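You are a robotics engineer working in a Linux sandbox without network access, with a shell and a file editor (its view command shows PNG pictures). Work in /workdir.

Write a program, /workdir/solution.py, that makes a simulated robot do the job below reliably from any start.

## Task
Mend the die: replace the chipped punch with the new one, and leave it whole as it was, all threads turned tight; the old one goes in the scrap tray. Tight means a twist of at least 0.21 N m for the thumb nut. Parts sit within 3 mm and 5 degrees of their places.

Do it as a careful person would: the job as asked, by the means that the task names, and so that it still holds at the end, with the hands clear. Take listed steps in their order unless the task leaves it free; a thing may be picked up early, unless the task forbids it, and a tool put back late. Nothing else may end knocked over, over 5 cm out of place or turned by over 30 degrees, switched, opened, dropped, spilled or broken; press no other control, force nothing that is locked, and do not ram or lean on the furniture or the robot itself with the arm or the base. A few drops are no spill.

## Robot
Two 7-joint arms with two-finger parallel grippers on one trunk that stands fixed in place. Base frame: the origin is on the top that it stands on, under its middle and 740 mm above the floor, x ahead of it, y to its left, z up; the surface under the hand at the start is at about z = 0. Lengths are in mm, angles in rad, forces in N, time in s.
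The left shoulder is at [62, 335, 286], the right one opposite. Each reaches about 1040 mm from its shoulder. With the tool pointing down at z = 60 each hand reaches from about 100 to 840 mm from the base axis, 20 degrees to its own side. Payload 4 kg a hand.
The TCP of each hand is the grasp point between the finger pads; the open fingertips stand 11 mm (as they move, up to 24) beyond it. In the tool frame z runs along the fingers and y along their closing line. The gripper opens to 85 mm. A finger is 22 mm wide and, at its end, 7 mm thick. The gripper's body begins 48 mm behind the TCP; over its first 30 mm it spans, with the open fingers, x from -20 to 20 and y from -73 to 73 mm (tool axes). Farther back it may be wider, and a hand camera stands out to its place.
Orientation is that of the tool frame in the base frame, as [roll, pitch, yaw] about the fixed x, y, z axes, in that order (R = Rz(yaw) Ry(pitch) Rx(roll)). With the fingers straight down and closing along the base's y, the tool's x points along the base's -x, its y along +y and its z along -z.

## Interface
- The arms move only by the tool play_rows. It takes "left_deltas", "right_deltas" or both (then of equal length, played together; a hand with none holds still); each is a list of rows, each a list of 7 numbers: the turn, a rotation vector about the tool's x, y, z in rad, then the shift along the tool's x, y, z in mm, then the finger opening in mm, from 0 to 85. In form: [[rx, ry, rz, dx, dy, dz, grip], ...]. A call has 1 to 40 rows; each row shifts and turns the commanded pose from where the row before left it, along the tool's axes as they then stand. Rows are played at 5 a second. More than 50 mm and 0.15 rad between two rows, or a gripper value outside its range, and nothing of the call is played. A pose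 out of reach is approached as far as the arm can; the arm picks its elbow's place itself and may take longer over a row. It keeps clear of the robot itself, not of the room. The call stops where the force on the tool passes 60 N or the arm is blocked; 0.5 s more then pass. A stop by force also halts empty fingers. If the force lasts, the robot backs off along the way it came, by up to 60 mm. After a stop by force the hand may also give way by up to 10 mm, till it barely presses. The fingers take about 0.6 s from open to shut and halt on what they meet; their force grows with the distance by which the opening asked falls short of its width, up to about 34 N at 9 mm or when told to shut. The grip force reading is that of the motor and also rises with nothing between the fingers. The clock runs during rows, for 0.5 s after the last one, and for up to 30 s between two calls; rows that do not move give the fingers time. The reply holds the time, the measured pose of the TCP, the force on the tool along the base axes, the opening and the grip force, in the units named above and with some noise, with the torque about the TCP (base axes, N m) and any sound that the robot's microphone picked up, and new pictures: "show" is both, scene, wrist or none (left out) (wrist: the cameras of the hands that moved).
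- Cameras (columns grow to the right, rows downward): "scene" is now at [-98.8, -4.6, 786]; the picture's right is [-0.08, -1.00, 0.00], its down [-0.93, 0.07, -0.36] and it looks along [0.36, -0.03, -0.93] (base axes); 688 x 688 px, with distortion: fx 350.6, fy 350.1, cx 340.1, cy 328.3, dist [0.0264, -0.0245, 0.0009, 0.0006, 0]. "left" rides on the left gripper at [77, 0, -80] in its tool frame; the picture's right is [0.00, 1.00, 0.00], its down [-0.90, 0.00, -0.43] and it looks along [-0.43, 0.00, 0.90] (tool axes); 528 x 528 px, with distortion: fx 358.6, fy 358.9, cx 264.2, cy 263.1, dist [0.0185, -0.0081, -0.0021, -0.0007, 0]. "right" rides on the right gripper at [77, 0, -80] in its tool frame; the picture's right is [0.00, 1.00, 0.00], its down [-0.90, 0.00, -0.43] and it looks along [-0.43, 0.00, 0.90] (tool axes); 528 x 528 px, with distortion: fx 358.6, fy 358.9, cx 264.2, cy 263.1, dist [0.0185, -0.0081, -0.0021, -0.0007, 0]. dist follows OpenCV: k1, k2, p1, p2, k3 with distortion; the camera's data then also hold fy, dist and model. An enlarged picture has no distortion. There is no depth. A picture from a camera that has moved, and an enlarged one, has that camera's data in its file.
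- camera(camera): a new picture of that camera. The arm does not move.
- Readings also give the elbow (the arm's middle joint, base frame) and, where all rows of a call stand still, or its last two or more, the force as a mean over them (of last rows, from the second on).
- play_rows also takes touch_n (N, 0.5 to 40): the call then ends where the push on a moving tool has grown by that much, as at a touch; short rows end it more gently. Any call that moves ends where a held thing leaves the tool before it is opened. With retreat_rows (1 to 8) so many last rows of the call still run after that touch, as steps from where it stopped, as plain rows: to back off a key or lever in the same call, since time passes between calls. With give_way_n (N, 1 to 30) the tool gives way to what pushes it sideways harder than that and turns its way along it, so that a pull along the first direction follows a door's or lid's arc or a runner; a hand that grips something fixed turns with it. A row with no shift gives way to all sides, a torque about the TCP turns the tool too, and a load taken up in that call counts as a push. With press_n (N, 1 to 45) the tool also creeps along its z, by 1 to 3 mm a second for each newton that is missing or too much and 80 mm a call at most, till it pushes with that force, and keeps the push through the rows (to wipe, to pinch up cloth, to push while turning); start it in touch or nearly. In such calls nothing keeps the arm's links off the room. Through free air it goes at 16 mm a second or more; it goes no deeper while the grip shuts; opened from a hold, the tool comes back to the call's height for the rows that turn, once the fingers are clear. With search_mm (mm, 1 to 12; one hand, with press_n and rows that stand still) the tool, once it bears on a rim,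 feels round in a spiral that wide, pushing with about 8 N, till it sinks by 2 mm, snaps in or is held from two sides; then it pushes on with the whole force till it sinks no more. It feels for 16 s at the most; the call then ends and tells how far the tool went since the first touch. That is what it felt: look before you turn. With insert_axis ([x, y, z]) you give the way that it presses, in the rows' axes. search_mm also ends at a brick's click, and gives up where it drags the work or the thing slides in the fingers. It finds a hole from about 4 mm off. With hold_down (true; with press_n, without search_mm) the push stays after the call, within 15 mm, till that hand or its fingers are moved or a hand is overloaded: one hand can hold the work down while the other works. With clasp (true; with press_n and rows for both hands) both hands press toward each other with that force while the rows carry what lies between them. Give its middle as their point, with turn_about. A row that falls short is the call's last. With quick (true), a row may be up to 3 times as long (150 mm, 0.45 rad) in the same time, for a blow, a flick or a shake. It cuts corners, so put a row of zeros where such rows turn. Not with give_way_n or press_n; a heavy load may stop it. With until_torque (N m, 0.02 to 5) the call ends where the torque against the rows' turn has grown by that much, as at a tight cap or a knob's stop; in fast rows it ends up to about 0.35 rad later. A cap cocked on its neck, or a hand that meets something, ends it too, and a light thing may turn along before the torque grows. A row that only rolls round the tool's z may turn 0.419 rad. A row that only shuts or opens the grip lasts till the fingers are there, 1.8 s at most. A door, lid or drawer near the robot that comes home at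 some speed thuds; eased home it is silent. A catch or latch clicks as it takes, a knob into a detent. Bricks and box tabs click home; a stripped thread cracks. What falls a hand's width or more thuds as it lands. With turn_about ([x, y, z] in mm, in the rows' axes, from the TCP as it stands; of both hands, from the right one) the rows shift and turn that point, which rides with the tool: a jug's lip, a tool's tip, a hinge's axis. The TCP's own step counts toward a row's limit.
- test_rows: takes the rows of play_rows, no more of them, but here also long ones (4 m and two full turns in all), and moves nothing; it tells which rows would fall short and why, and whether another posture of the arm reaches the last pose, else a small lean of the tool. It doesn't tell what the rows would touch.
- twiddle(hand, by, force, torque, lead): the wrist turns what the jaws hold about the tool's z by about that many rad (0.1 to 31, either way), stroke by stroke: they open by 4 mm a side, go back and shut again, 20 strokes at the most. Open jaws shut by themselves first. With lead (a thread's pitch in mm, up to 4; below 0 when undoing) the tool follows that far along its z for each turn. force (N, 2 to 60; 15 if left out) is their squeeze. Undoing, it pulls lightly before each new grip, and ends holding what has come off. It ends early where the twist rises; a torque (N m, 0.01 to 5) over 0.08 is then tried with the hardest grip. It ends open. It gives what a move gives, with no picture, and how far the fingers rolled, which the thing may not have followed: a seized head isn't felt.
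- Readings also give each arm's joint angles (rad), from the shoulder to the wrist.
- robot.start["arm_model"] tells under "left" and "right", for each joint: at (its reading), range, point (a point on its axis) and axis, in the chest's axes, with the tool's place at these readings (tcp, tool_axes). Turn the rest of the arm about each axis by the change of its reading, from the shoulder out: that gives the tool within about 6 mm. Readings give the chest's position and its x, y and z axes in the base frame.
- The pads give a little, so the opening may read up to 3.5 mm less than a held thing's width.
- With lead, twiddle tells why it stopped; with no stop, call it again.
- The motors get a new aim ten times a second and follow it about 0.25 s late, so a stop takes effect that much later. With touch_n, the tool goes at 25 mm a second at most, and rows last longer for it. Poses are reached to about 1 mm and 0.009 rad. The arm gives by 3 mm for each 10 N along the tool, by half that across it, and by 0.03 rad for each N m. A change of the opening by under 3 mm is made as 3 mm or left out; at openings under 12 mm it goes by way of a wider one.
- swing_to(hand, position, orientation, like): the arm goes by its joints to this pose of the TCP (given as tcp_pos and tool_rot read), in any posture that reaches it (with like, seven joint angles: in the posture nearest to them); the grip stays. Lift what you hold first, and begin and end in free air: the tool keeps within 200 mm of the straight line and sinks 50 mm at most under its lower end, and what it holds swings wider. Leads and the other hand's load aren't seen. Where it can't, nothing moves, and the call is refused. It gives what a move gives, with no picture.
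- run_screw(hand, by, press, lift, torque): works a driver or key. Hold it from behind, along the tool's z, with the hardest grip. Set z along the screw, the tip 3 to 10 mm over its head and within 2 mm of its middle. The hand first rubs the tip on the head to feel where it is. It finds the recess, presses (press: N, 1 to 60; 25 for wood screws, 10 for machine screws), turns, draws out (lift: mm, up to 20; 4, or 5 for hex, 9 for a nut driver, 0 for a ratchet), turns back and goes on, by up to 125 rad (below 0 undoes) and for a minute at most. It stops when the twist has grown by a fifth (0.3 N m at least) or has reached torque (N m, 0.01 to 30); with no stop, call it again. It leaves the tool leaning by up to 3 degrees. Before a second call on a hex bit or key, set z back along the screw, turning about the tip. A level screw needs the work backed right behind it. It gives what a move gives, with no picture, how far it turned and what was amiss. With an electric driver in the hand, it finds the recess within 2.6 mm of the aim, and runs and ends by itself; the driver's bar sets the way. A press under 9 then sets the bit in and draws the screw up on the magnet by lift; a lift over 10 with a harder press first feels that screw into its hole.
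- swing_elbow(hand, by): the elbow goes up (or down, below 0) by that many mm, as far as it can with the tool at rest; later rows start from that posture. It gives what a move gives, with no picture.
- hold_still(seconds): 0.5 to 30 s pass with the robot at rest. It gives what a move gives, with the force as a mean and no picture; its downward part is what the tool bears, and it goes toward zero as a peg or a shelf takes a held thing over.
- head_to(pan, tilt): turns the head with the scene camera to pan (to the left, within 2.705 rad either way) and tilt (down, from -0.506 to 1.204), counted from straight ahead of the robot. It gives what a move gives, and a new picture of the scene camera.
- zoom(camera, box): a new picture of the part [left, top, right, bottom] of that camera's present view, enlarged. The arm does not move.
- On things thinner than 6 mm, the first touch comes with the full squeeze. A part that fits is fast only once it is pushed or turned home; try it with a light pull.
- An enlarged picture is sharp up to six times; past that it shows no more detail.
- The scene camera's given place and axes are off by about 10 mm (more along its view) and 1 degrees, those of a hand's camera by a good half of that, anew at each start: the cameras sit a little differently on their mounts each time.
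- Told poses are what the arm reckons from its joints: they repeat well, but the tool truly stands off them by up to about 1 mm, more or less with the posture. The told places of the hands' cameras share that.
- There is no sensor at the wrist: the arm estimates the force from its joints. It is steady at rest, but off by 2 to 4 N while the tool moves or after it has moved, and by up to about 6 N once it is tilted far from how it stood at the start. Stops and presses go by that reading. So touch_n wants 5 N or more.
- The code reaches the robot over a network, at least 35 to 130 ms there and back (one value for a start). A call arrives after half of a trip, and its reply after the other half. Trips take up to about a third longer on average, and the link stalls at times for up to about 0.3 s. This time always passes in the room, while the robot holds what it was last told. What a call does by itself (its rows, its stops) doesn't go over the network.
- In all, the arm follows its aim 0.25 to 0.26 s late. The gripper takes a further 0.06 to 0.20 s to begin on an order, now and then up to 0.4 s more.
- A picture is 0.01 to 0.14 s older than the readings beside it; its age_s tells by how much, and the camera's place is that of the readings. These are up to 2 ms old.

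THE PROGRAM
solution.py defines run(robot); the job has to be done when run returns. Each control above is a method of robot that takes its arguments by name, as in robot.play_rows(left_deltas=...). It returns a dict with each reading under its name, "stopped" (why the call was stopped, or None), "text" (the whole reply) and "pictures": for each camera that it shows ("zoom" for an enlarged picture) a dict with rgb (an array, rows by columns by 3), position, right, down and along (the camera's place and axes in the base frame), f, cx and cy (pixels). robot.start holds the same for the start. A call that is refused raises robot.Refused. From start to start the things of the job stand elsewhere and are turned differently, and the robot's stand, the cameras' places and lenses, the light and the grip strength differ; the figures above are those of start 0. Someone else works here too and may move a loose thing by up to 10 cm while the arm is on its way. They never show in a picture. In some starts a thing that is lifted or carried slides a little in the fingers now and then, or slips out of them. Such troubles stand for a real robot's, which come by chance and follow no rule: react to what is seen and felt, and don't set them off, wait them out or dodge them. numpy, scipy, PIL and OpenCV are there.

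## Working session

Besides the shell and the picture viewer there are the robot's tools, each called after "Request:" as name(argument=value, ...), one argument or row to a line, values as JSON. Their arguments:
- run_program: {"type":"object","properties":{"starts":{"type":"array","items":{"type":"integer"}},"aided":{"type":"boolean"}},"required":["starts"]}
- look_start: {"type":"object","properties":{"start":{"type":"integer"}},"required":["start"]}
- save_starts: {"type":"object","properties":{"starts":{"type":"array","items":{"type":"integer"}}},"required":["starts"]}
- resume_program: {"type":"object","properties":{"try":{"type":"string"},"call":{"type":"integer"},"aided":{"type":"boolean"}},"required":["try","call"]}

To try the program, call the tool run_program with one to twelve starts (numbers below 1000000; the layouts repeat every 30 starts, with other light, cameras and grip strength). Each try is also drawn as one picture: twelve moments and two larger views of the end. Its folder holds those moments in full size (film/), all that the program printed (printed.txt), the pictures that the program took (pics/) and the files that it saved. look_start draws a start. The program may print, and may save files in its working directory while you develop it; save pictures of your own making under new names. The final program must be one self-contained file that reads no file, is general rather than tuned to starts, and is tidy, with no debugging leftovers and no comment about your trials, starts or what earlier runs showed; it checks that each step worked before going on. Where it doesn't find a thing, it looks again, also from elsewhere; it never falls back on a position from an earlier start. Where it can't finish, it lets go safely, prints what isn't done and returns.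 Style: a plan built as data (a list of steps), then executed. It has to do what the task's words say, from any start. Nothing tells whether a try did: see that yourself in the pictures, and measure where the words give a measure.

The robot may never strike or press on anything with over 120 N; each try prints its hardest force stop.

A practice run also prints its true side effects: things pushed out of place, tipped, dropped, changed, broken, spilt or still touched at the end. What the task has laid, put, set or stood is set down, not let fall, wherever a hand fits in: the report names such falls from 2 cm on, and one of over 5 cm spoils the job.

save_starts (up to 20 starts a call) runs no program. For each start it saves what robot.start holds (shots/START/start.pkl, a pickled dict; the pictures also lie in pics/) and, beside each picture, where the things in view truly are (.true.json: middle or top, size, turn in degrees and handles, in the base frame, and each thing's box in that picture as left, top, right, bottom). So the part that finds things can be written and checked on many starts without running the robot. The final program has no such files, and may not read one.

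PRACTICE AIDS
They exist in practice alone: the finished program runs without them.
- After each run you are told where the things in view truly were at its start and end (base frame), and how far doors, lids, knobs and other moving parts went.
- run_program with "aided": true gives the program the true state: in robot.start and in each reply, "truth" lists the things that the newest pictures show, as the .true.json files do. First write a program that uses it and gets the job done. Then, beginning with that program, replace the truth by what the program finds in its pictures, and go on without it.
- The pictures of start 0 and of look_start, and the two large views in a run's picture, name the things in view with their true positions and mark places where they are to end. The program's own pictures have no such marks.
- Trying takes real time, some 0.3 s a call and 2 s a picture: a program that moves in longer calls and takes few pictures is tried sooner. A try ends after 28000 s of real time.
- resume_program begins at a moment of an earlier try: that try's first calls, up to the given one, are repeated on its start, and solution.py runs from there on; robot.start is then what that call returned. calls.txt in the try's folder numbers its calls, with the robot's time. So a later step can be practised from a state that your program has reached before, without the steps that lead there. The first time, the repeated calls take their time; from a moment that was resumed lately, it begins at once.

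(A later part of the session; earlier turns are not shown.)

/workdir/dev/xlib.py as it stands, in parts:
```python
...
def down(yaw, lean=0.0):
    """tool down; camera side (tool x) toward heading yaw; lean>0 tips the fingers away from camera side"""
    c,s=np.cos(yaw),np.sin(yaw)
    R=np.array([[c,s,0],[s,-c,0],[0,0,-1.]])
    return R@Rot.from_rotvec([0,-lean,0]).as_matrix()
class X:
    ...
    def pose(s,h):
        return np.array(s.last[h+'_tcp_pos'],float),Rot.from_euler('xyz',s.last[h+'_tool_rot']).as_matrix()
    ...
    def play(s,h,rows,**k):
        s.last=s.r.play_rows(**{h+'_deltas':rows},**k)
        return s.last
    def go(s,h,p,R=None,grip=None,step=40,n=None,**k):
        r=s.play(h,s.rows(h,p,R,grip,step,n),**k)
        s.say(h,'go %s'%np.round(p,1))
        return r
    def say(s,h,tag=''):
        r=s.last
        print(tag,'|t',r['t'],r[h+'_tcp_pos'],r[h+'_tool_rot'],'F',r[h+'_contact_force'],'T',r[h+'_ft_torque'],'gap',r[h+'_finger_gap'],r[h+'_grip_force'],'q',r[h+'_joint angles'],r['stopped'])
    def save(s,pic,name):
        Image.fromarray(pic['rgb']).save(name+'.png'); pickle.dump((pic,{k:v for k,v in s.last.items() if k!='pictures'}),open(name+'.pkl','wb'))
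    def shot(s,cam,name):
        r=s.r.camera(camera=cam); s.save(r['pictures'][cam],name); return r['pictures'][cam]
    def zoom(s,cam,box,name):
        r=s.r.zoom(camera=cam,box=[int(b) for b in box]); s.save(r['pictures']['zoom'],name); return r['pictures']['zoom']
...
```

```bash
cd /workdir; ls runs/004_start0 runs/004_start0/*/; cat runs/004_start0/calls.txt; cat > dev/mont.py <<'E'
import sys
from PIL import Image
out=sys.argv[1]; cols=int(sys.argv[2]); sz=int(sys.argv[3]); fs=sys.argv[4:]
W=Image.new('RGB',(sz*cols,sz*((len(fs)+cols-1)//cols)))
for i,f in enumerate(fs):
    im=Image.open(f).convert('RGB'); k=sz/max(im.size); W.paste(im.resize((int(im.size[0]*k),int(im.size[1]*k)),Image.LANCZOS),(sz*(i%cols),sz*(i//cols)))
W.save(out)
E
cd runs/004_start0; python3 -c "
from PIL import Image;import glob
for f in glob.glob('*.png'):print(f,Image.open(f).size)"
```

```text
runs/004_start0:
blk.pkl
blk.png
block.pkl
block.png
blockz.pkl
blockz.png
calls.txt
die.pkl
die.png
film
film.png
leaf.pkl
leaf.png
leaf1.pkl
leaf1.png
leaf1l.pkl
leaf1l.png
leaf1r.pkl
leaf1r.png
pics
pole.pkl
pole.png
printed.txt
punch.pkl
punch.png
punchz.pkl
punchz.png
side.pkl
side.png
sidez.pkl
sidez.png
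solution.py
top.pkl
top.png
topz.pkl
topz.png

runs/004_start0/film/:
00_0s.png
01_0s.png
02_7s.png
03_7s.png
04_7s.png
05_15s.png
06_15s.png
07_21s.png
08_21s.png
09_21s.png
10_21s.png
11_21s.png

runs/004_start0/pics/:
000_left.json
000_left.png
000_right.json
000_right.png
000_scene.json
000_scene.png
001_zoom.json
001_zoom.png
002_zoom.json
002_zoom.png
003_zoom.json
003_zoom.png
004_zoom.json
004_zoom.png
006_right.json
006_right.png
007_zoom.json
007_zoom.png
008_zoom.json
008_zoom.png
012_right.json
012_right.png
013_zoom.json
013_zoom.png
016_right.json
016_right.png
017_zoom.json
017_zoom.png
020_right.json
020_right.png
021_zoom.json
021_zoom.png
024_right.json
024_right.png
025_zoom.json
025_zoom.png
1 0.2 s zoom
2 0.6 s zoom
3 1.1 s zoom
4 1.5 s zoom
5 4.1 s play_rows
6 4.2 s camera
7 4.6 s zoom
8 4.9 s zoom
9 6.9 s play_rows
10 9.4 s play_rows
11 9.6 s camera
12 9.9 s zoom
13 14.6 s play_rows
14 14.8 s camera
15 15.1 s zoom
16 17.1 s play_rows
17 18.4 s play_rows
18 18.6 s camera
19 18.9 s zoom
20 20.9 s play_rows
21 21.1 s camera
22 21.4 s zoom
leaf1l.png (528, 528)
leaf1r.png (528, 528)
leaf.png (688, 688)
blk.png (688, 688)
leaf1.png (528, 528)
top.png (528, 528)
topz.png (528, 528)
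punchz.png (528, 528)
pole.png (688, 688)
sidez.png (528, 528)
block.png (528, 528)
die.png (688, 688)
blockz.png (528, 528)
punch.png (528, 528)
film.png (1280, 1000)
side.png (528, 528)
```

```bash
cd /workdir/runs/004_start0; python3 ../../dev/mont.py /workdir/m.png 3 600 leaf.png die.png blk.png pole.png leaf1r.png leaf1l.png; python3 ../../dev/mont.py /workdir/m2.png 3 600 top.png topz.png sidez.png punch.png punchz.png blockz.png
```

```text
(no output)
```

View /workdir/m.png

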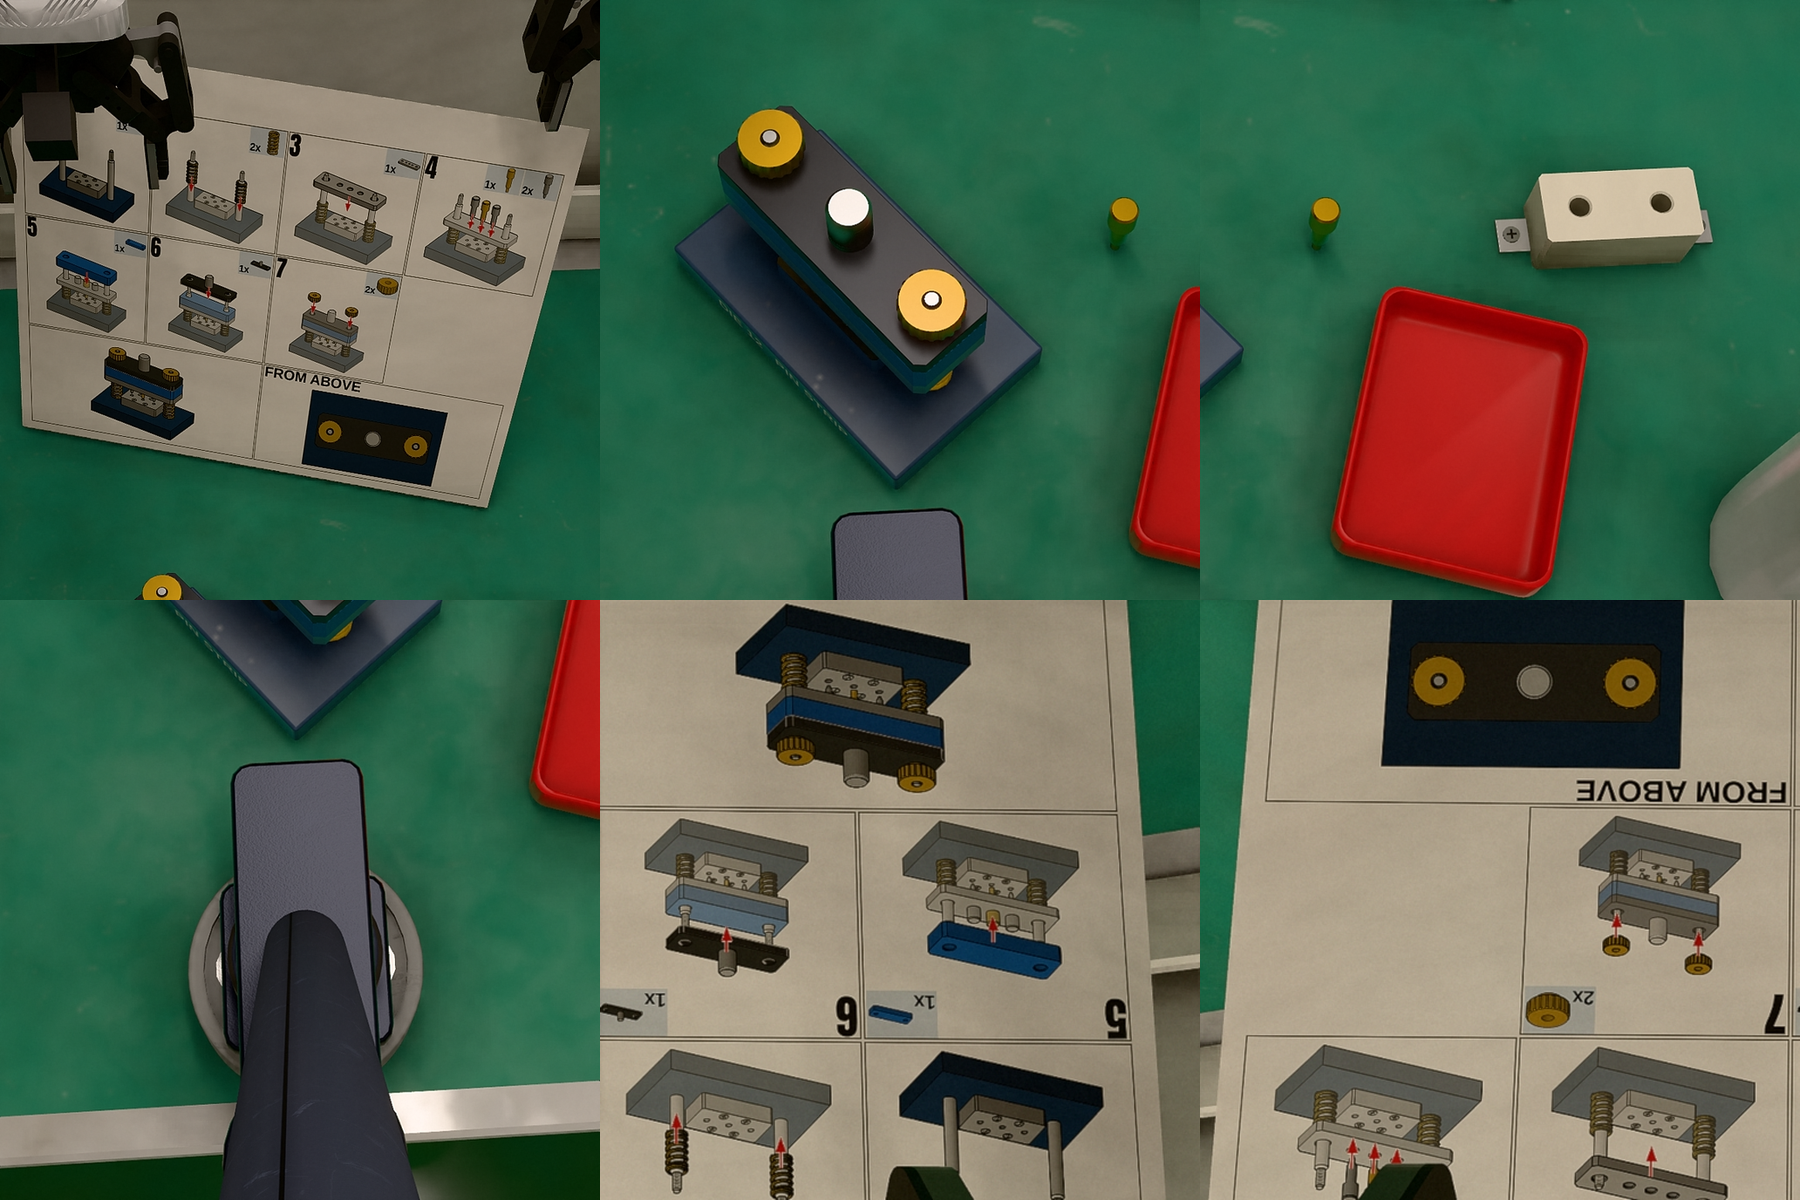

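View /workdir/m2.png

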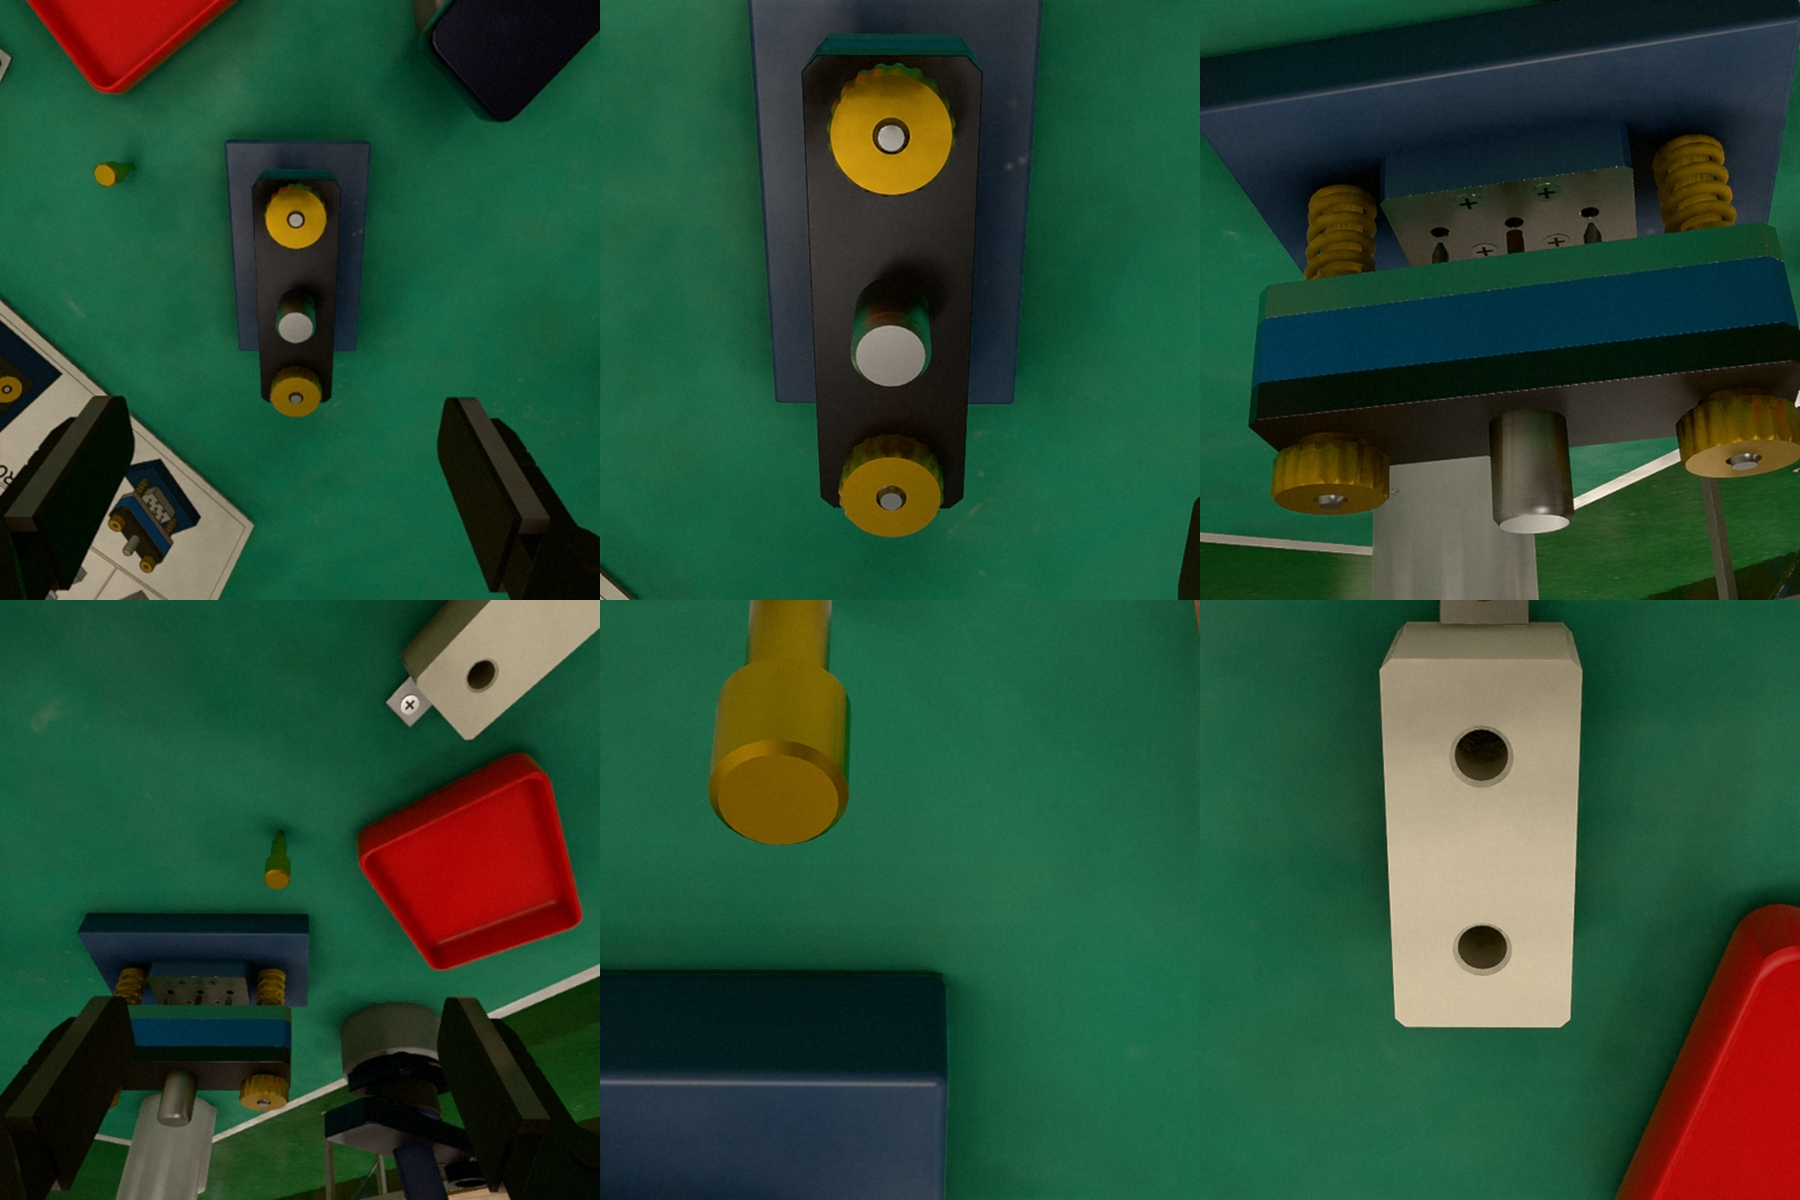

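```bash
cd /workdir; cat > dev/e2.py <<'E'
def run(robot):
    x=X(robot); h='right'
    Y=np.radians(-140); R=down(Y)
    x.go(h,[330,-200,300],R)
    # finger reach
    for g in (85,60,44,30,14,0):
        x.go(h,[330,-150,36],R,grip=g)
        x.play(h,[[0,0,0,0,0,0,g]]*2)
        x.shot(h,'fing%d'%g)
        x.go(h,[330,-150,0],R,n=18,touch_n=6)
        x.play(h,[[0,0,0,0,0,0,g]]*2); x.say(h,'rest')
    x.go(h,[330,-150,200],R,grip=50)
    x.go(h,[162,-19,200],R)
    x.shot(h,'nut200')
    x.go(h,[162,-19,123],R)
    x.shot(h,'nut123')
    x.go(h,[162,-19,123],R,grip=20,n=1)
    r=robot.twiddle(hand=h,by=-6.3,lead=-1.25,torque=0.6,force=30); x.last=r; print(r['text'])
    x.zoom(h,[164,300,364,500],'tw1')
    r=robot.twiddle(hand=h,by=-31,lead=-1.25); x.last=r; print(r['text'])
    x.zoom(h,[164,300,364,500],'tw2')
E
cat dev/xlib.py dev/e2.py > solution.py
```

```text
(no output)
```

Request:
run_program(
  starts=[0],
  aided=true,
)

```text
start 0: the program ran to its end; ended at 157 s after 41 calls; force stops 0; side effects: none; picture: runs/005_start0/film.png
truly, at the start (base frame, mm): die base middle [202.0, 14.0, 57.0], turned -140.0 degrees; punch plate middle [202.0, 14.0, 65.0], turned -140.0 degrees; punch middle [230.0, -116.0, 22.0], turned 126.0 degrees; backing plate middle [202.0, 14.0, 79.0], turned -140.0 degrees; shank plate middle [202.0, 14.0, 106.0], turned -140.0 degrees; thumb nut middle [242.0, 47.0, 105.0], turned -140.0 degrees; thumb nut middle [162.0, -19.0, 105.0], turned -140.0 degrees; scrap tray top [123.0, -172.0, 4.0], turned -17.0 degrees; leaflet middle [510.0, -52.0, 133.0], turned -104.0 degrees
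truly, at the end (base frame, mm): die base middle [202.0, 14.0, 57.0], turned -140.0 degrees; die spring middle [242.0, 47.0, 40.0], turned -140.0 degrees; die spring middle [162.0, -19.0, 40.0], turned -140.0 degrees; punch plate middle [202.0, 14.0, 65.0], turned -140.0 degrees; punch middle [230.0, -116.0, 22.0], turned 126.0 degrees; backing plate middle [202.0, 14.0, 79.0], turned -140.0 degrees; shank plate middle [202.0, 14.0, 106.0], turned -140.0 degrees; thumb nut middle [242.0, 47.0, 105.0], turned -140.0 degrees; thumb nut middle [162.0, -19.0, 109.0], turned -51.0 degrees; scrap tray top [123.0, -172.0, 4.0], turned -17.0 degrees; scrap tray middle [123.0, -172.0, 13.0], turned -17.0 degrees; leaflet middle [510.0, -52.0, 133.0], turned -104.0 degrees
2, 0.21, 0.09] gap 0.0 27.0 q [-0.026, 0.819, -0.885, 2.236, 1.148, 0.667, 2.117] None
go [ 330 -150  200] |t 42.1 [328.7, -150.5, 199.9] [3.138, 0.008, -2.444] F [1.4, 0.1, -1.6] T [-0.05, 0.07, -0.04] gap 50.4 0.1 q [-0.407, 0.539, -1.398, 2.028, 0.607, 1.086, 2.569] None
go [162 -19 200] |t 43.9 [162.3, -19.6, 199.8] [-3.136, -0.002, -2.447] F [2.1, -0.4, 0.7] T [0.17, 0.24, -0.09] gap 50.4 0.1 q [0.326, 0.457, -1.25, 2.009, 0.51, 1.044, 2.019] None
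go [162 -19 123] |t 45.2 [162.0, -18.8, 123.3] [3.14, 0.0, -2.438] F [0.9, 1.3, -0.2] T [0.02, 0.0, -0.02] gap 50.4 0.1 q [0.489, 0.578, -1.061, 2.136, 0.7, 0.829, 1.857] None
go [162 -19 123] |t 46.9 [162.4, -19.3, 123.6] [3.14, 0.001, -2.447] F [2.8, -1.1, 1.2] T [-0.14, -0.1, 0.03] gap 29.9 32.2 q [0.489, 0.574, -1.059, 2.138, 0.698, 0.827, 1.85] None
t: 84.8
left_tcp_pos: [453.2, 80.1, 297.5]
left_tool_rot: [-3.14, 0.0, -3.138]
left_contact_force: [-0.3, 0.1, -0.1]
left_mean force: [-0.26, 0.01, -0.09]
left_ft_torque: [0.02, -0.04, -0.03]
left_finger_gap: 85.1
left_grip_force: 0.0
left_joint angles: [0.33, 0.414, -0.358, 1.395, 0.143, 1.36, 2.449]
left_elbow: [220.1, 280.9, 672.1]
right_tcp_pos: [162.0, -19.1, 124.6]
right_tool_rot: [-3.134, -0.004, -2.442]
right_contact_force: [0.7, 0.5, -1.1]
right_mean force: [0.68, 0.48, -1.18]
right_ft_torque: [0.06, 0.01, -0.04]
right_finger_gap: 44.9
right_grip_force: 0.0
right_joint angles: [0.475, 0.602, -1.103, 2.128, 0.728, 0.867, 1.819]
right_elbow: [272.0, -231.0, 635.8]
chest position: [-0.1, 0.0, 285.9]
chest axes: [[1.0, 0.0, 0.0], [0.0, 1.0, 0.0], [0.0, 0.0, 1.0]]
head pan, tilt: [-0.075, 1.201]
fingers rolled: -6.301
strokes: 4
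t: 156.3
left_tcp_pos: [453.2, 80.1, 297.5]
left_tool_rot: [-3.14, 0.0, -3.138]
left_contact_force: [-0.2, 0.0, 0.2]
left_mean force: [-0.21, 0.0, 0.19]
left_ft_torque: [0.02, -0.03, -0.05]
left_finger_gap: 85.1
left_grip_force: 0.1
left_joint angles: [0.33, 0.414, -0.358, 1.395, 0.143, 1.36, 2.449]
left_elbow: [220.1, 280.9, 672.1]
right_tcp_pos: [161.8, -19.6, 128.8]
right_tool_rot: [-3.126, -0.005, -0.88]
right_contact_force: [1.0, 0.4, -2.4]
right_mean force: [0.98, 0.49, -2.44]
right_ft_torque: [0.0, 0.02, 0.04]
right_finger_gap: 45.3
right_grip_force: 0.0
right_joint angles: [0.365, 0.888, -1.491, 2.136, 1.014, 1.176, 3.044]
right_elbow: [365.0, -226.1, 556.0]
chest position: [-0.1, 0.0, 285.9]
chest axes: [[1.0, 0.0, 0.0], [0.0, 1.0, 0.0], [0.0, 0.0, 1.0]]
head pan, tilt: [-0.075, 1.201]
fingers rolled: -14.137
strokes: 6
```

```bash
cd /workdir/runs/005_start0; head -30 printed.txt | cut -c1-220; python3 ../../dev/mont.py /workdir/m.png 3 528 fing85.png fing30.png fing0.png nut123.png tw1.png tw2.png
```

```text
go [ 330 -200  300] |t 1.7 [330.0, -199.6, 300.1] [-3.14, 0.0, -2.441] F [3.0, 0.3, 0.2] T [0.06, 0.22, 0.03] gap 85.1 0.1 q [-0.799, 0.457, -1.724, 1.857, 0.464, 1.382, 2.806] None
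go [ 330 -150   36] |t 3.9 [329.5, -149.4, 36.3] [-3.141, 0.0, -2.443] F [0.9, 0.5, -0.5] T [0.08, 0.01, 0.04] gap 85.1 0.1 q [-0.056, 0.799, -0.93, 2.231, 1.105, 0.698, 2.152] None
go [ 330 -150    0] |t 8.8 [330.4, -149.6, 10.8] [-3.141, 0.0, -2.443] F [1.1, -0.4, 1.7] T [0.21, 0.12, 0.19] gap 85.1 0.1 q [-0.005, 0.848, -0.85, 2.243, 1.213, 0.646, 2.065] stopped in row 15 (right hand): the force o
rest |t 9.8 [330.5, -149.6, 10.8] [-3.141, 0.0, -2.443] F [0.9, -0.5, 1.4] T [0.22, 0.12, 0.18] gap 85.1 0.3 q [-0.005, 0.848, -0.85, 2.243, 1.215, 0.646, 2.065] None
go [ 330 -150   36] |t 11.1 [330.2, -149.4, 35.7] [-3.141, 0.0, -2.443] F [1.2, 0.7, -0.9] T [0.41, 0.13, 0.08] gap 60.5 0.1 q [-0.052, 0.798, -0.925, 2.231, 1.107, 0.695, 2.15] None
go [ 330 -150    0] |t 15.2 [329.7, -149.2, 19.1] [-3.141, 0.0, -2.443] F [1.2, -0.4, 1.8] T [0.27, -0.16, 0.18] gap 60.5 0.6 q [-0.017, 0.831, -0.873, 2.241, 1.178, 0.658, 2.091] stopped in row 11 (right hand): the forc
rest |t 16.3 [329.6, -149.4, 19.1] [-3.141, 0.0, -2.443] F [1.1, -0.3, 1.6] T [0.27, -0.13, 0.18] gap 60.5 0.4 q [-0.017, 0.829, -0.873, 2.241, 1.178, 0.658, 2.091] None
go [ 330 -150   36] |t 17.7 [330.2, -150.4, 35.9] [3.141, 0.0, -2.445] F [0.4, 0.9, -0.8] T [-0.02, -0.09, -0.07] gap 44.4 0.1 q [-0.054, 0.798, -0.925, 2.231, 1.103, 0.695, 2.155] None
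go [ 330 -150    0] |t 21.5 [330.2, -150.2, 22.0] [3.141, 0.0, -2.445] F [2.6, 2.0, 1.3] T [-0.16, 0.19, -0.11] gap 44.4 0.1 q [-0.026, 0.824, -0.881, 2.239, 1.161, 0.663, 2.108] stopped in row 9 (right hand): the force 
rest |t 22.5 [330.3, -150.3, 22.0] [3.141, 0.0, -2.445] F [2.4, 2.0, 1.0] T [-0.15, 0.16, -0.11] gap 44.4 0.0 q [-0.026, 0.824, -0.88, 2.239, 1.162, 0.663, 2.108] None
go [ 330 -150   36] |t 23.9 [329.9, -150.7, 36.0] [3.141, 0.0, -2.445] F [0.4, 0.2, -2.1] T [0.12, 0.07, 0.16] gap 30.4 0.1 q [-0.054, 0.796, -0.923, 2.232, 1.103, 0.693, 2.155] None
go [ 330 -150    0] |t 27.5 [330.0, -150.2, 23.6] [3.142, 0.0, -2.443] F [1.2, 0.4, 1.6] T [0.15, 0.03, 0.2] gap 30.4 0.2 q [-0.028, 0.82, -0.885, 2.238, 1.154, 0.667, 2.114] stopped in row 8 (right hand): the force on t
rest |t 28.6 [330.1, -150.2, 23.6] [-3.142, 0.0, -2.445] F [1.0, 0.4, 1.3] T [0.14, 0.03, 0.22] gap 30.4 0.1 q [-0.028, 0.82, -0.885, 2.238, 1.154, 0.667, 2.114] None
go [ 330 -150   36] |t 29.9 [330.0, -149.8, 36.0] [-3.142, -0.002, -2.445] F [0.5, 0.8, -2.2] T [0.07, 0.06, 0.14] gap 14.0 0.0 q [-0.052, 0.796, -0.923, 2.231, 1.101, 0.693, 2.157] None
go [ 330 -150    0] |t 33.5 [330.2, -150.3, 24.2] [3.142, -0.002, -2.444] F [1.3, -1.2, 1.5] T [0.27, 0.29, 0.02] gap 14.0 0.1 q [-0.03, 0.819, -0.887, 2.236, 1.148, 0.668, 2.119] stopped in row 8 (right hand): the force
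rest |t 34.5 [330.3, -150.2, 24.2] [3.142, -0.002, -2.444] F [1.4, -1.1, 1.1] T [0.27, 0.31, 0.02] gap 14.0 0.1 q [-0.03, 0.819, -0.887, 2.236, 1.148, 0.668, 2.119] None
go [ 330 -150   36] |t 35.8 [329.3, -149.9, 36.0] [3.141, -0.002, -2.445] F [0.3, 1.1, -2.8] T [-0.03, -0.07, 0.17] gap 0.0 27.3 q [-0.051, 0.796, -0.922, 2.232, 1.1, 0.691, 2.155] None
go [ 330 -150    0] |t 39.4 [330.0, -149.8, 24.1] [-3.141, -0.002, -2.443] F [0.6, 1.0, 1.8] T [-0.02, 0.21, 0.1] gap 0.0 27.2 q [-0.026, 0.819, -0.885, 2.236, 1.148, 0.667, 2.117] stopped in row 8 (right hand): the forc
rest |t 40.4 [330.1, -149.8, 24.1] [-3.141, -0.002, -2.443] F [0.7, 1.0, 1.4] T [-0.02, 0.21, 0.09] gap 0.0 27.0 q [-0.026, 0.819, -0.885, 2.236, 1.148, 0.667, 2.117] None
go [ 330 -150  200] |t 42.1 [328.7, -150.5, 199.9] [3.138, 0.008, -2.444] F [1.4, 0.1, -1.6] T [-0.05, 0.07, -0.04] gap 50.4 0.1 q [-0.407, 0.539, -1.398, 2.028, 0.607, 1.086, 2.569] None
go [162 -19 200] |t 43.9 [162.3, -19.6, 199.8] [-3.136, -0.002, -2.447] F [2.1, -0.4, 0.7] T [0.17, 0.24, -0.09] gap 50.4 0.1 q [0.326, 0.457, -1.25, 2.009, 0.51, 1.044, 2.019] None
go [162 -19 123] |t 45.2 [162.0, -18.8, 123.3] [3.14, 0.0, -2.438] F [0.9, 1.3, -0.2] T [0.02, 0.0, -0.02] gap 50.4 0.1 q [0.489, 0.578, -1.061, 2.136, 0.7, 0.829, 1.857] None
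go [162 -19 123] |t 46.9 [162.4, -19.3, 123.6] [3.14, 0.001, -2.447] F [2.8, -1.1, 1.2] T [-0.14, -0.1, 0.03] gap 29.9 32.2 q [0.489, 0.574, -1.059, 2.138, 0.698, 0.827, 1.85] None
t: 84.8
left_tcp_pos: [453.2, 80.1, 297.5]
left_tool_rot: [-3.14, 0.0, -3.138]
left_contact_force: [-0.3, 0.1, -0.1]
left_mean force: [-0.26, 0.01, -0.09]
left_ft_torque: [0.02, -0.04, -0.03]
left_finger_gap: 85.1
```

View /workdir/m.png

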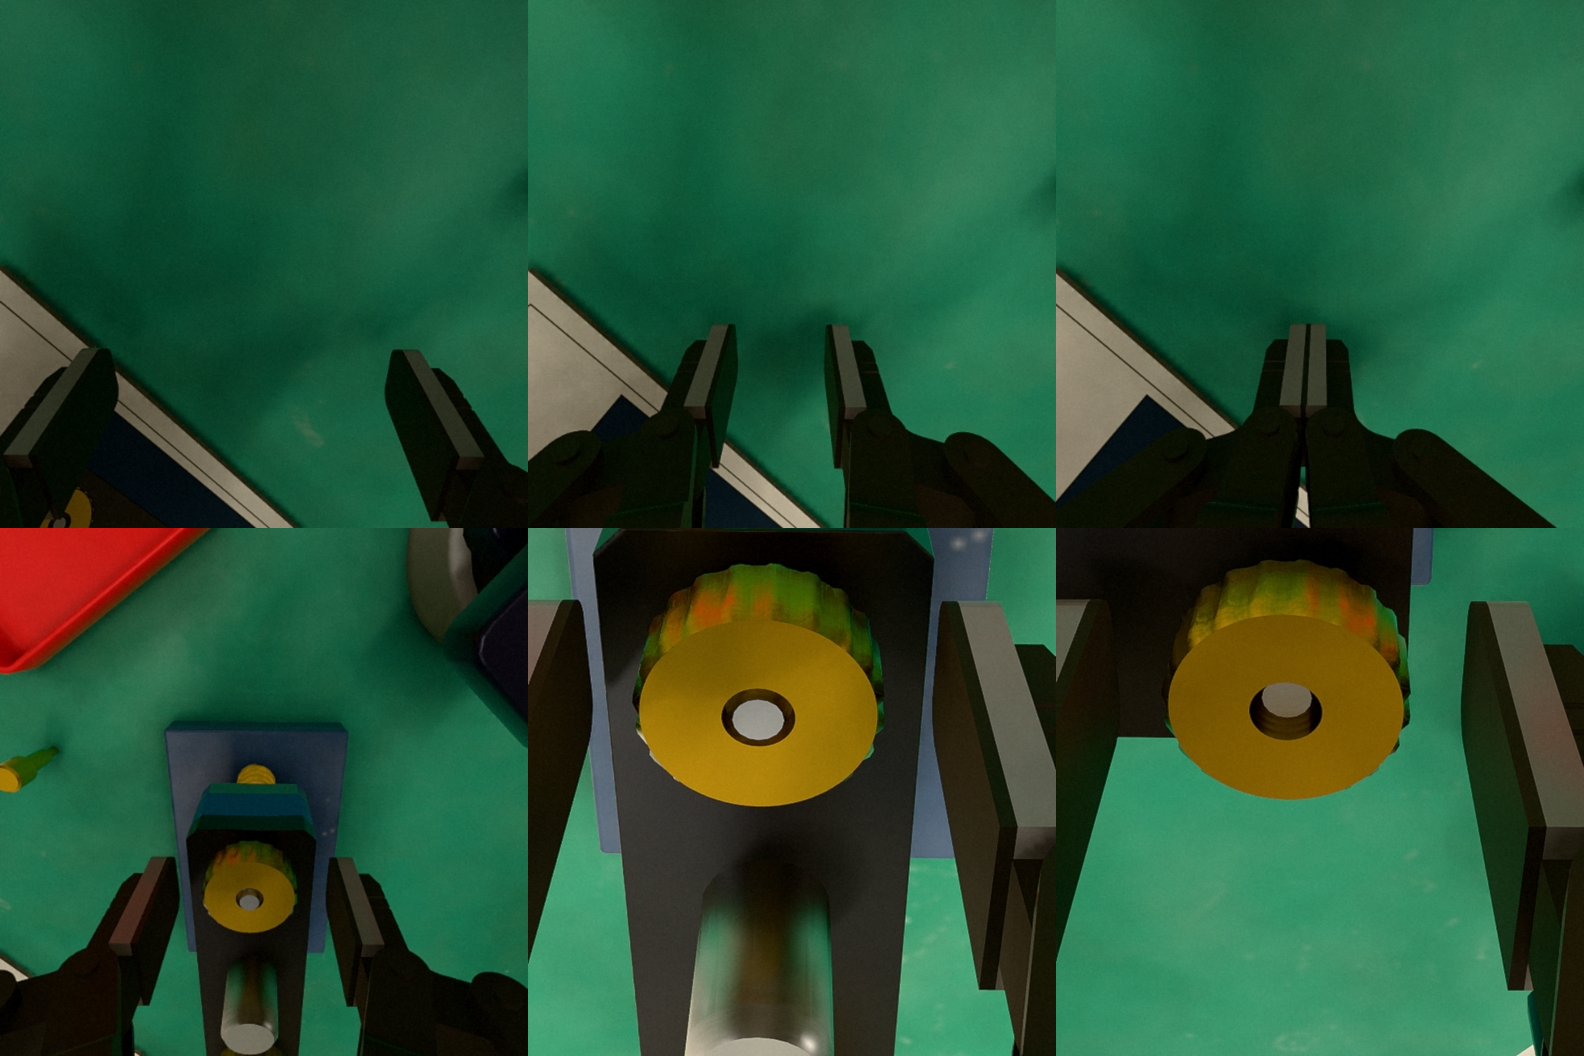

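```bash
cd /workdir; cat > dev/e3.py <<'E'
import time
def run(robot):
    x=X(robot); h='right'
    Y=np.radians(-140); R=down(Y)
    for i in range(8):
        t0=time.time()
        r=robot.twiddle(hand=h,by=-31,lead=-1.25); x.last=r; x.say(h,'tw'); print(time.time()-t0,r['text'].split('head pan')[1], [k for k in r if not k.startswith(('left','right'))])
        if r[h+'_grip_force']>3: break
    x.zoom(h,[164,300,364,500],'tw2')
    x.grip[h]=20
    p,Rr=x.pose(h)
    x.go(h,p+[0,0,25])
    x.zoom(h,[164,250,364,450],'tw3')
E
cat dev/xlib.py dev/e3.py > solution.py
```

```text
(no output)
```

Request:
resume_program(
  try="runs/005_start0",
  call=41,
  aided=true,
)

```text
start 0: the program ran to its end; ended at 343 s after 6 calls; force stops 0; side effects: sd nut is still touched; picture: runs/006_start0/film.png
truly, at the start (base frame, mm): die base middle [202.0, 14.0, 57.0], turned -140.0 degrees; punch plate middle [202.0, 14.0, 65.0], turned -140.0 degrees; punch middle [230.0, -116.0, 22.0], turned 126.0 degrees; backing plate middle [202.0, 14.0, 79.0], turned -140.0 degrees; shank plate middle [202.0, 14.0, 106.0], turned -140.0 degrees; thumb nut middle [242.0, 47.0, 105.0], turned -140.0 degrees; thumb nut middle [162.0, -19.0, 105.0], turned -140.0 degrees; scrap tray top [123.0, -172.0, 4.0], turned -17.0 degrees; leaflet middle [510.0, -52.0, 133.0], turned -104.0 degrees
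truly, at the end (base frame, mm): die base middle [202.0, 14.0, 57.0], turned -140.0 degrees; punch plate middle [202.0, 14.0, 65.0], turned -140.0 degrees; punch middle [230.0, -116.0, 22.0], turned 126.0 degrees; backing plate middle [202.0, 14.0, 79.0], turned -140.0 degrees; shank plate middle [202.0, 14.0, 106.0], turned -140.0 degrees; thumb nut middle [242.0, 47.0, 105.0], turned -140.0 degrees; thumb nut middle [162.0, -19.0, 143.0], turned 92.0 degrees; scrap tray top [123.0, -172.0, 4.0], turned -17.0 degrees; scrap tray middle [123.0, -172.0, 13.0], turned -17.0 degrees; leaflet middle [510.0, -52.0, 133.0], turned -104.0 degrees
tw |t 225.9 [161.9, -19.3, 131.9] [-3.131, 0.005, -0.878] F [1.4, -0.6, -2.8] T [0.32, 0.1, 0.17] gap 44.9 0.1 q [0.349, 0.904, -1.518, 2.135, 1.016, 1.194, 3.046] None
242.0007665157318 , tilt: [-0.075, 1.201]
fingers rolled: -12.566
strokes: 5 ['stopped', 'text', 't', 'chest position', 'chest axes', 'head pan, tilt', 'fingers rolled', 'strokes', 'truth', 'pictures']
tw |t 288.1 [162.0, -19.5, 134.8] [-3.138, 0.009, -0.88] F [1.5, -0.2, -0.3] T [0.05, 0.12, 0.07] gap 45.3 0.1 q [0.344, 0.972, -1.59, 2.126, 1.044, 1.274, 3.005] None
225.3532874584198 , tilt: [-0.075, 1.201]
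fingers rolled: -9.442
strokes: 6 ['stopped', 'text', 't', 'chest position', 'chest axes', 'head pan, tilt', 'fingers rolled', 'strokes', 'truth', 'pictures']
tw |t 341.7 [162.3, -19.6, 142.4] [-3.141, 0.005, -0.892] F [1.5, 0.0, -2.5] T [0.39, 0.21, 0.01] gap 29.7 33.5 q [0.34, 0.984, -1.625, 2.11, 1.031, 1.316, 2.995] it has come off its thread and is still held
160.10238695144653 , tilt: [-0.075, 1.201]
fingers rolled: -7.348
strokes: 6
stopped: it has come off its thread and is still held ['stopped', 'text', 't', 'chest position', 'chest axes', 'head pan, tilt', 'fingers rolled', 'strokes', 'truth', 'pictures']
go [162.3 -19.6 167.4] |t 342.9 [162.3, -19.9, 167.3] [-3.141, 0.005, -0.892] F [2.6, -0.1, -2.9] T [0.34, 0.21, -0.05] gap 29.7 33.2 q [0.335, 1.026, -1.744, 2.072, 1.014, 1.445, 2.971] None
```

```bash
cd /workdir; ls runs; cat runs/006_start0/calls.txt | tail -8; cd runs/006_start0;  python3 ../../dev/mont.py /workdir/m.png 3 528 tw2.png tw3.png film/11*
```

```text
002_start1
004_start0
005_start0
006_start0
40 156.3 s twiddle
41 156.5 s zoom
42 225.9 s twiddle
43 288.1 s twiddle
44 341.7 s twiddle
45 341.9 s zoom
46 342.9 s play_rows
47 343.1 s zoom
```

View /workdir/m.png

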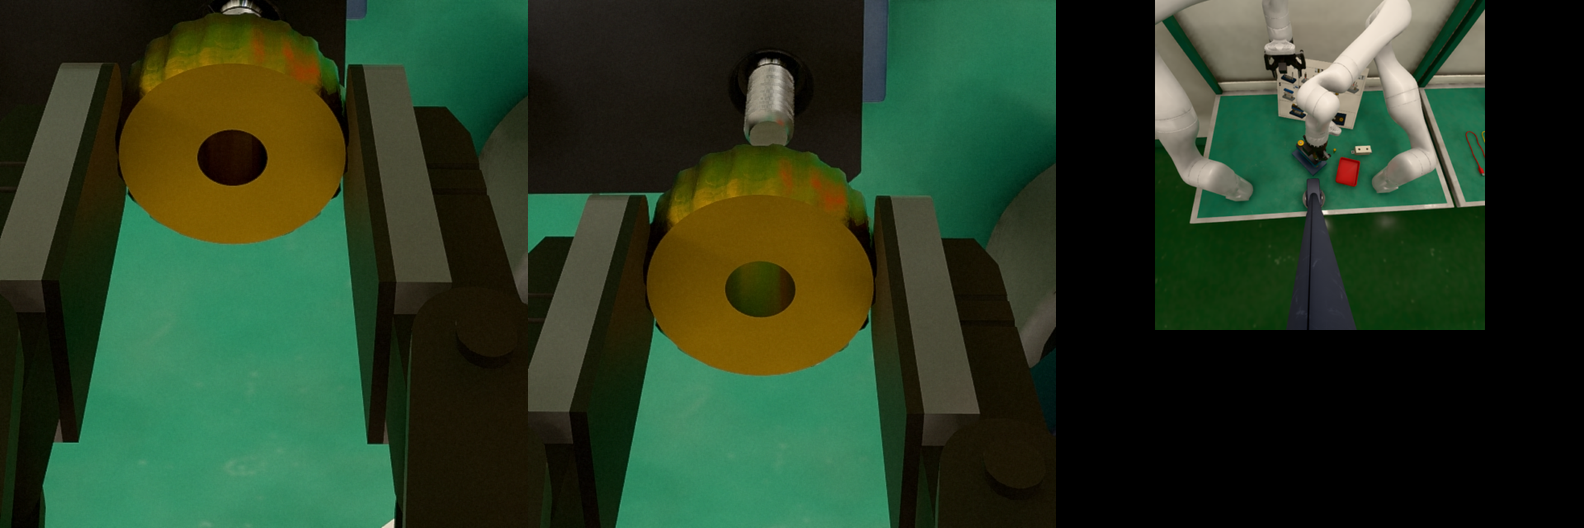

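```bash
cd /workdir; cat > dev/rect.py <<'E'
import pickle, json, numpy as np, cv2
def project(pic,P):
    d=np.asarray(P,float)-pic['position']; z=d@pic['along']
    x=d@pic['right']/z; y=d@pic['down']/z
    if 'dist' in pic:
        k1,k2,p1,p2,k3=pic['dist']; r=np.minimum(x*x+y*y,2.2); g=1+r*(k1+r*(k2+r*k3))
        x,y=x*g+2*p1*x*y+p2*(r+2*x*x), y*g+p1*(r+2*y*y)+2*p2*x*y
    return np.stack([pic['cx']+pic['f']*x,pic['cy']+pic.get('fy',pic['f'])*y],-1)
if __name__=='__main__':
  tiles=[]
  S=4.0
  for s in range(30):
    st=pickle.load(open(f'shots/{s}/start.pkl','rb')); pic=st['pictures']['scene']
    X,Y=np.meshgrid(np.arange(850,-450,-S),np.arange(700,-800,-S),indexing='ij')
    uv=project(pic,np.stack([X,Y,0*X],-1)).astype(np.float32)
    im=cv2.remap(pic['rgb'],uv[...,0],uv[...,1],cv2.INTER_LINEAR)
    px=lambda x,y:(int((700-y)/S),int((850-x)/S))
    for y,c in((330,(255,255,0)),(-330,(255,0,255))):
        cv2.circle(im,px(60,y),int(46/S),c,1);cv2.circle(im,px(60,y),int(225/S),c,1);cv2.circle(im,px(60,y),int(700/S),c,1)
    for h in('left','right'):
        p=st[h+'_tcp_pos'];e=st[h+'_elbow'];cv2.line(im,px(*p[:2]),px(*e[:2]),(0,128,255),1);cv2.circle(im,px(*p[:2]),4,(0,128,255),-1)
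    cv2.putText(im,str(s),(5,20),0,0.7,(255,255,0),2)
    tiles.append(im)
  for j in (0,15):
    cv2.imwrite(f'rect{j}.png',np.vstack([np.hstack(tiles[j+i:j+i+5]) for i in (0,5,10)])[...,::-1])
E
python3 dev/rect.py
```

```text
(no output)
```

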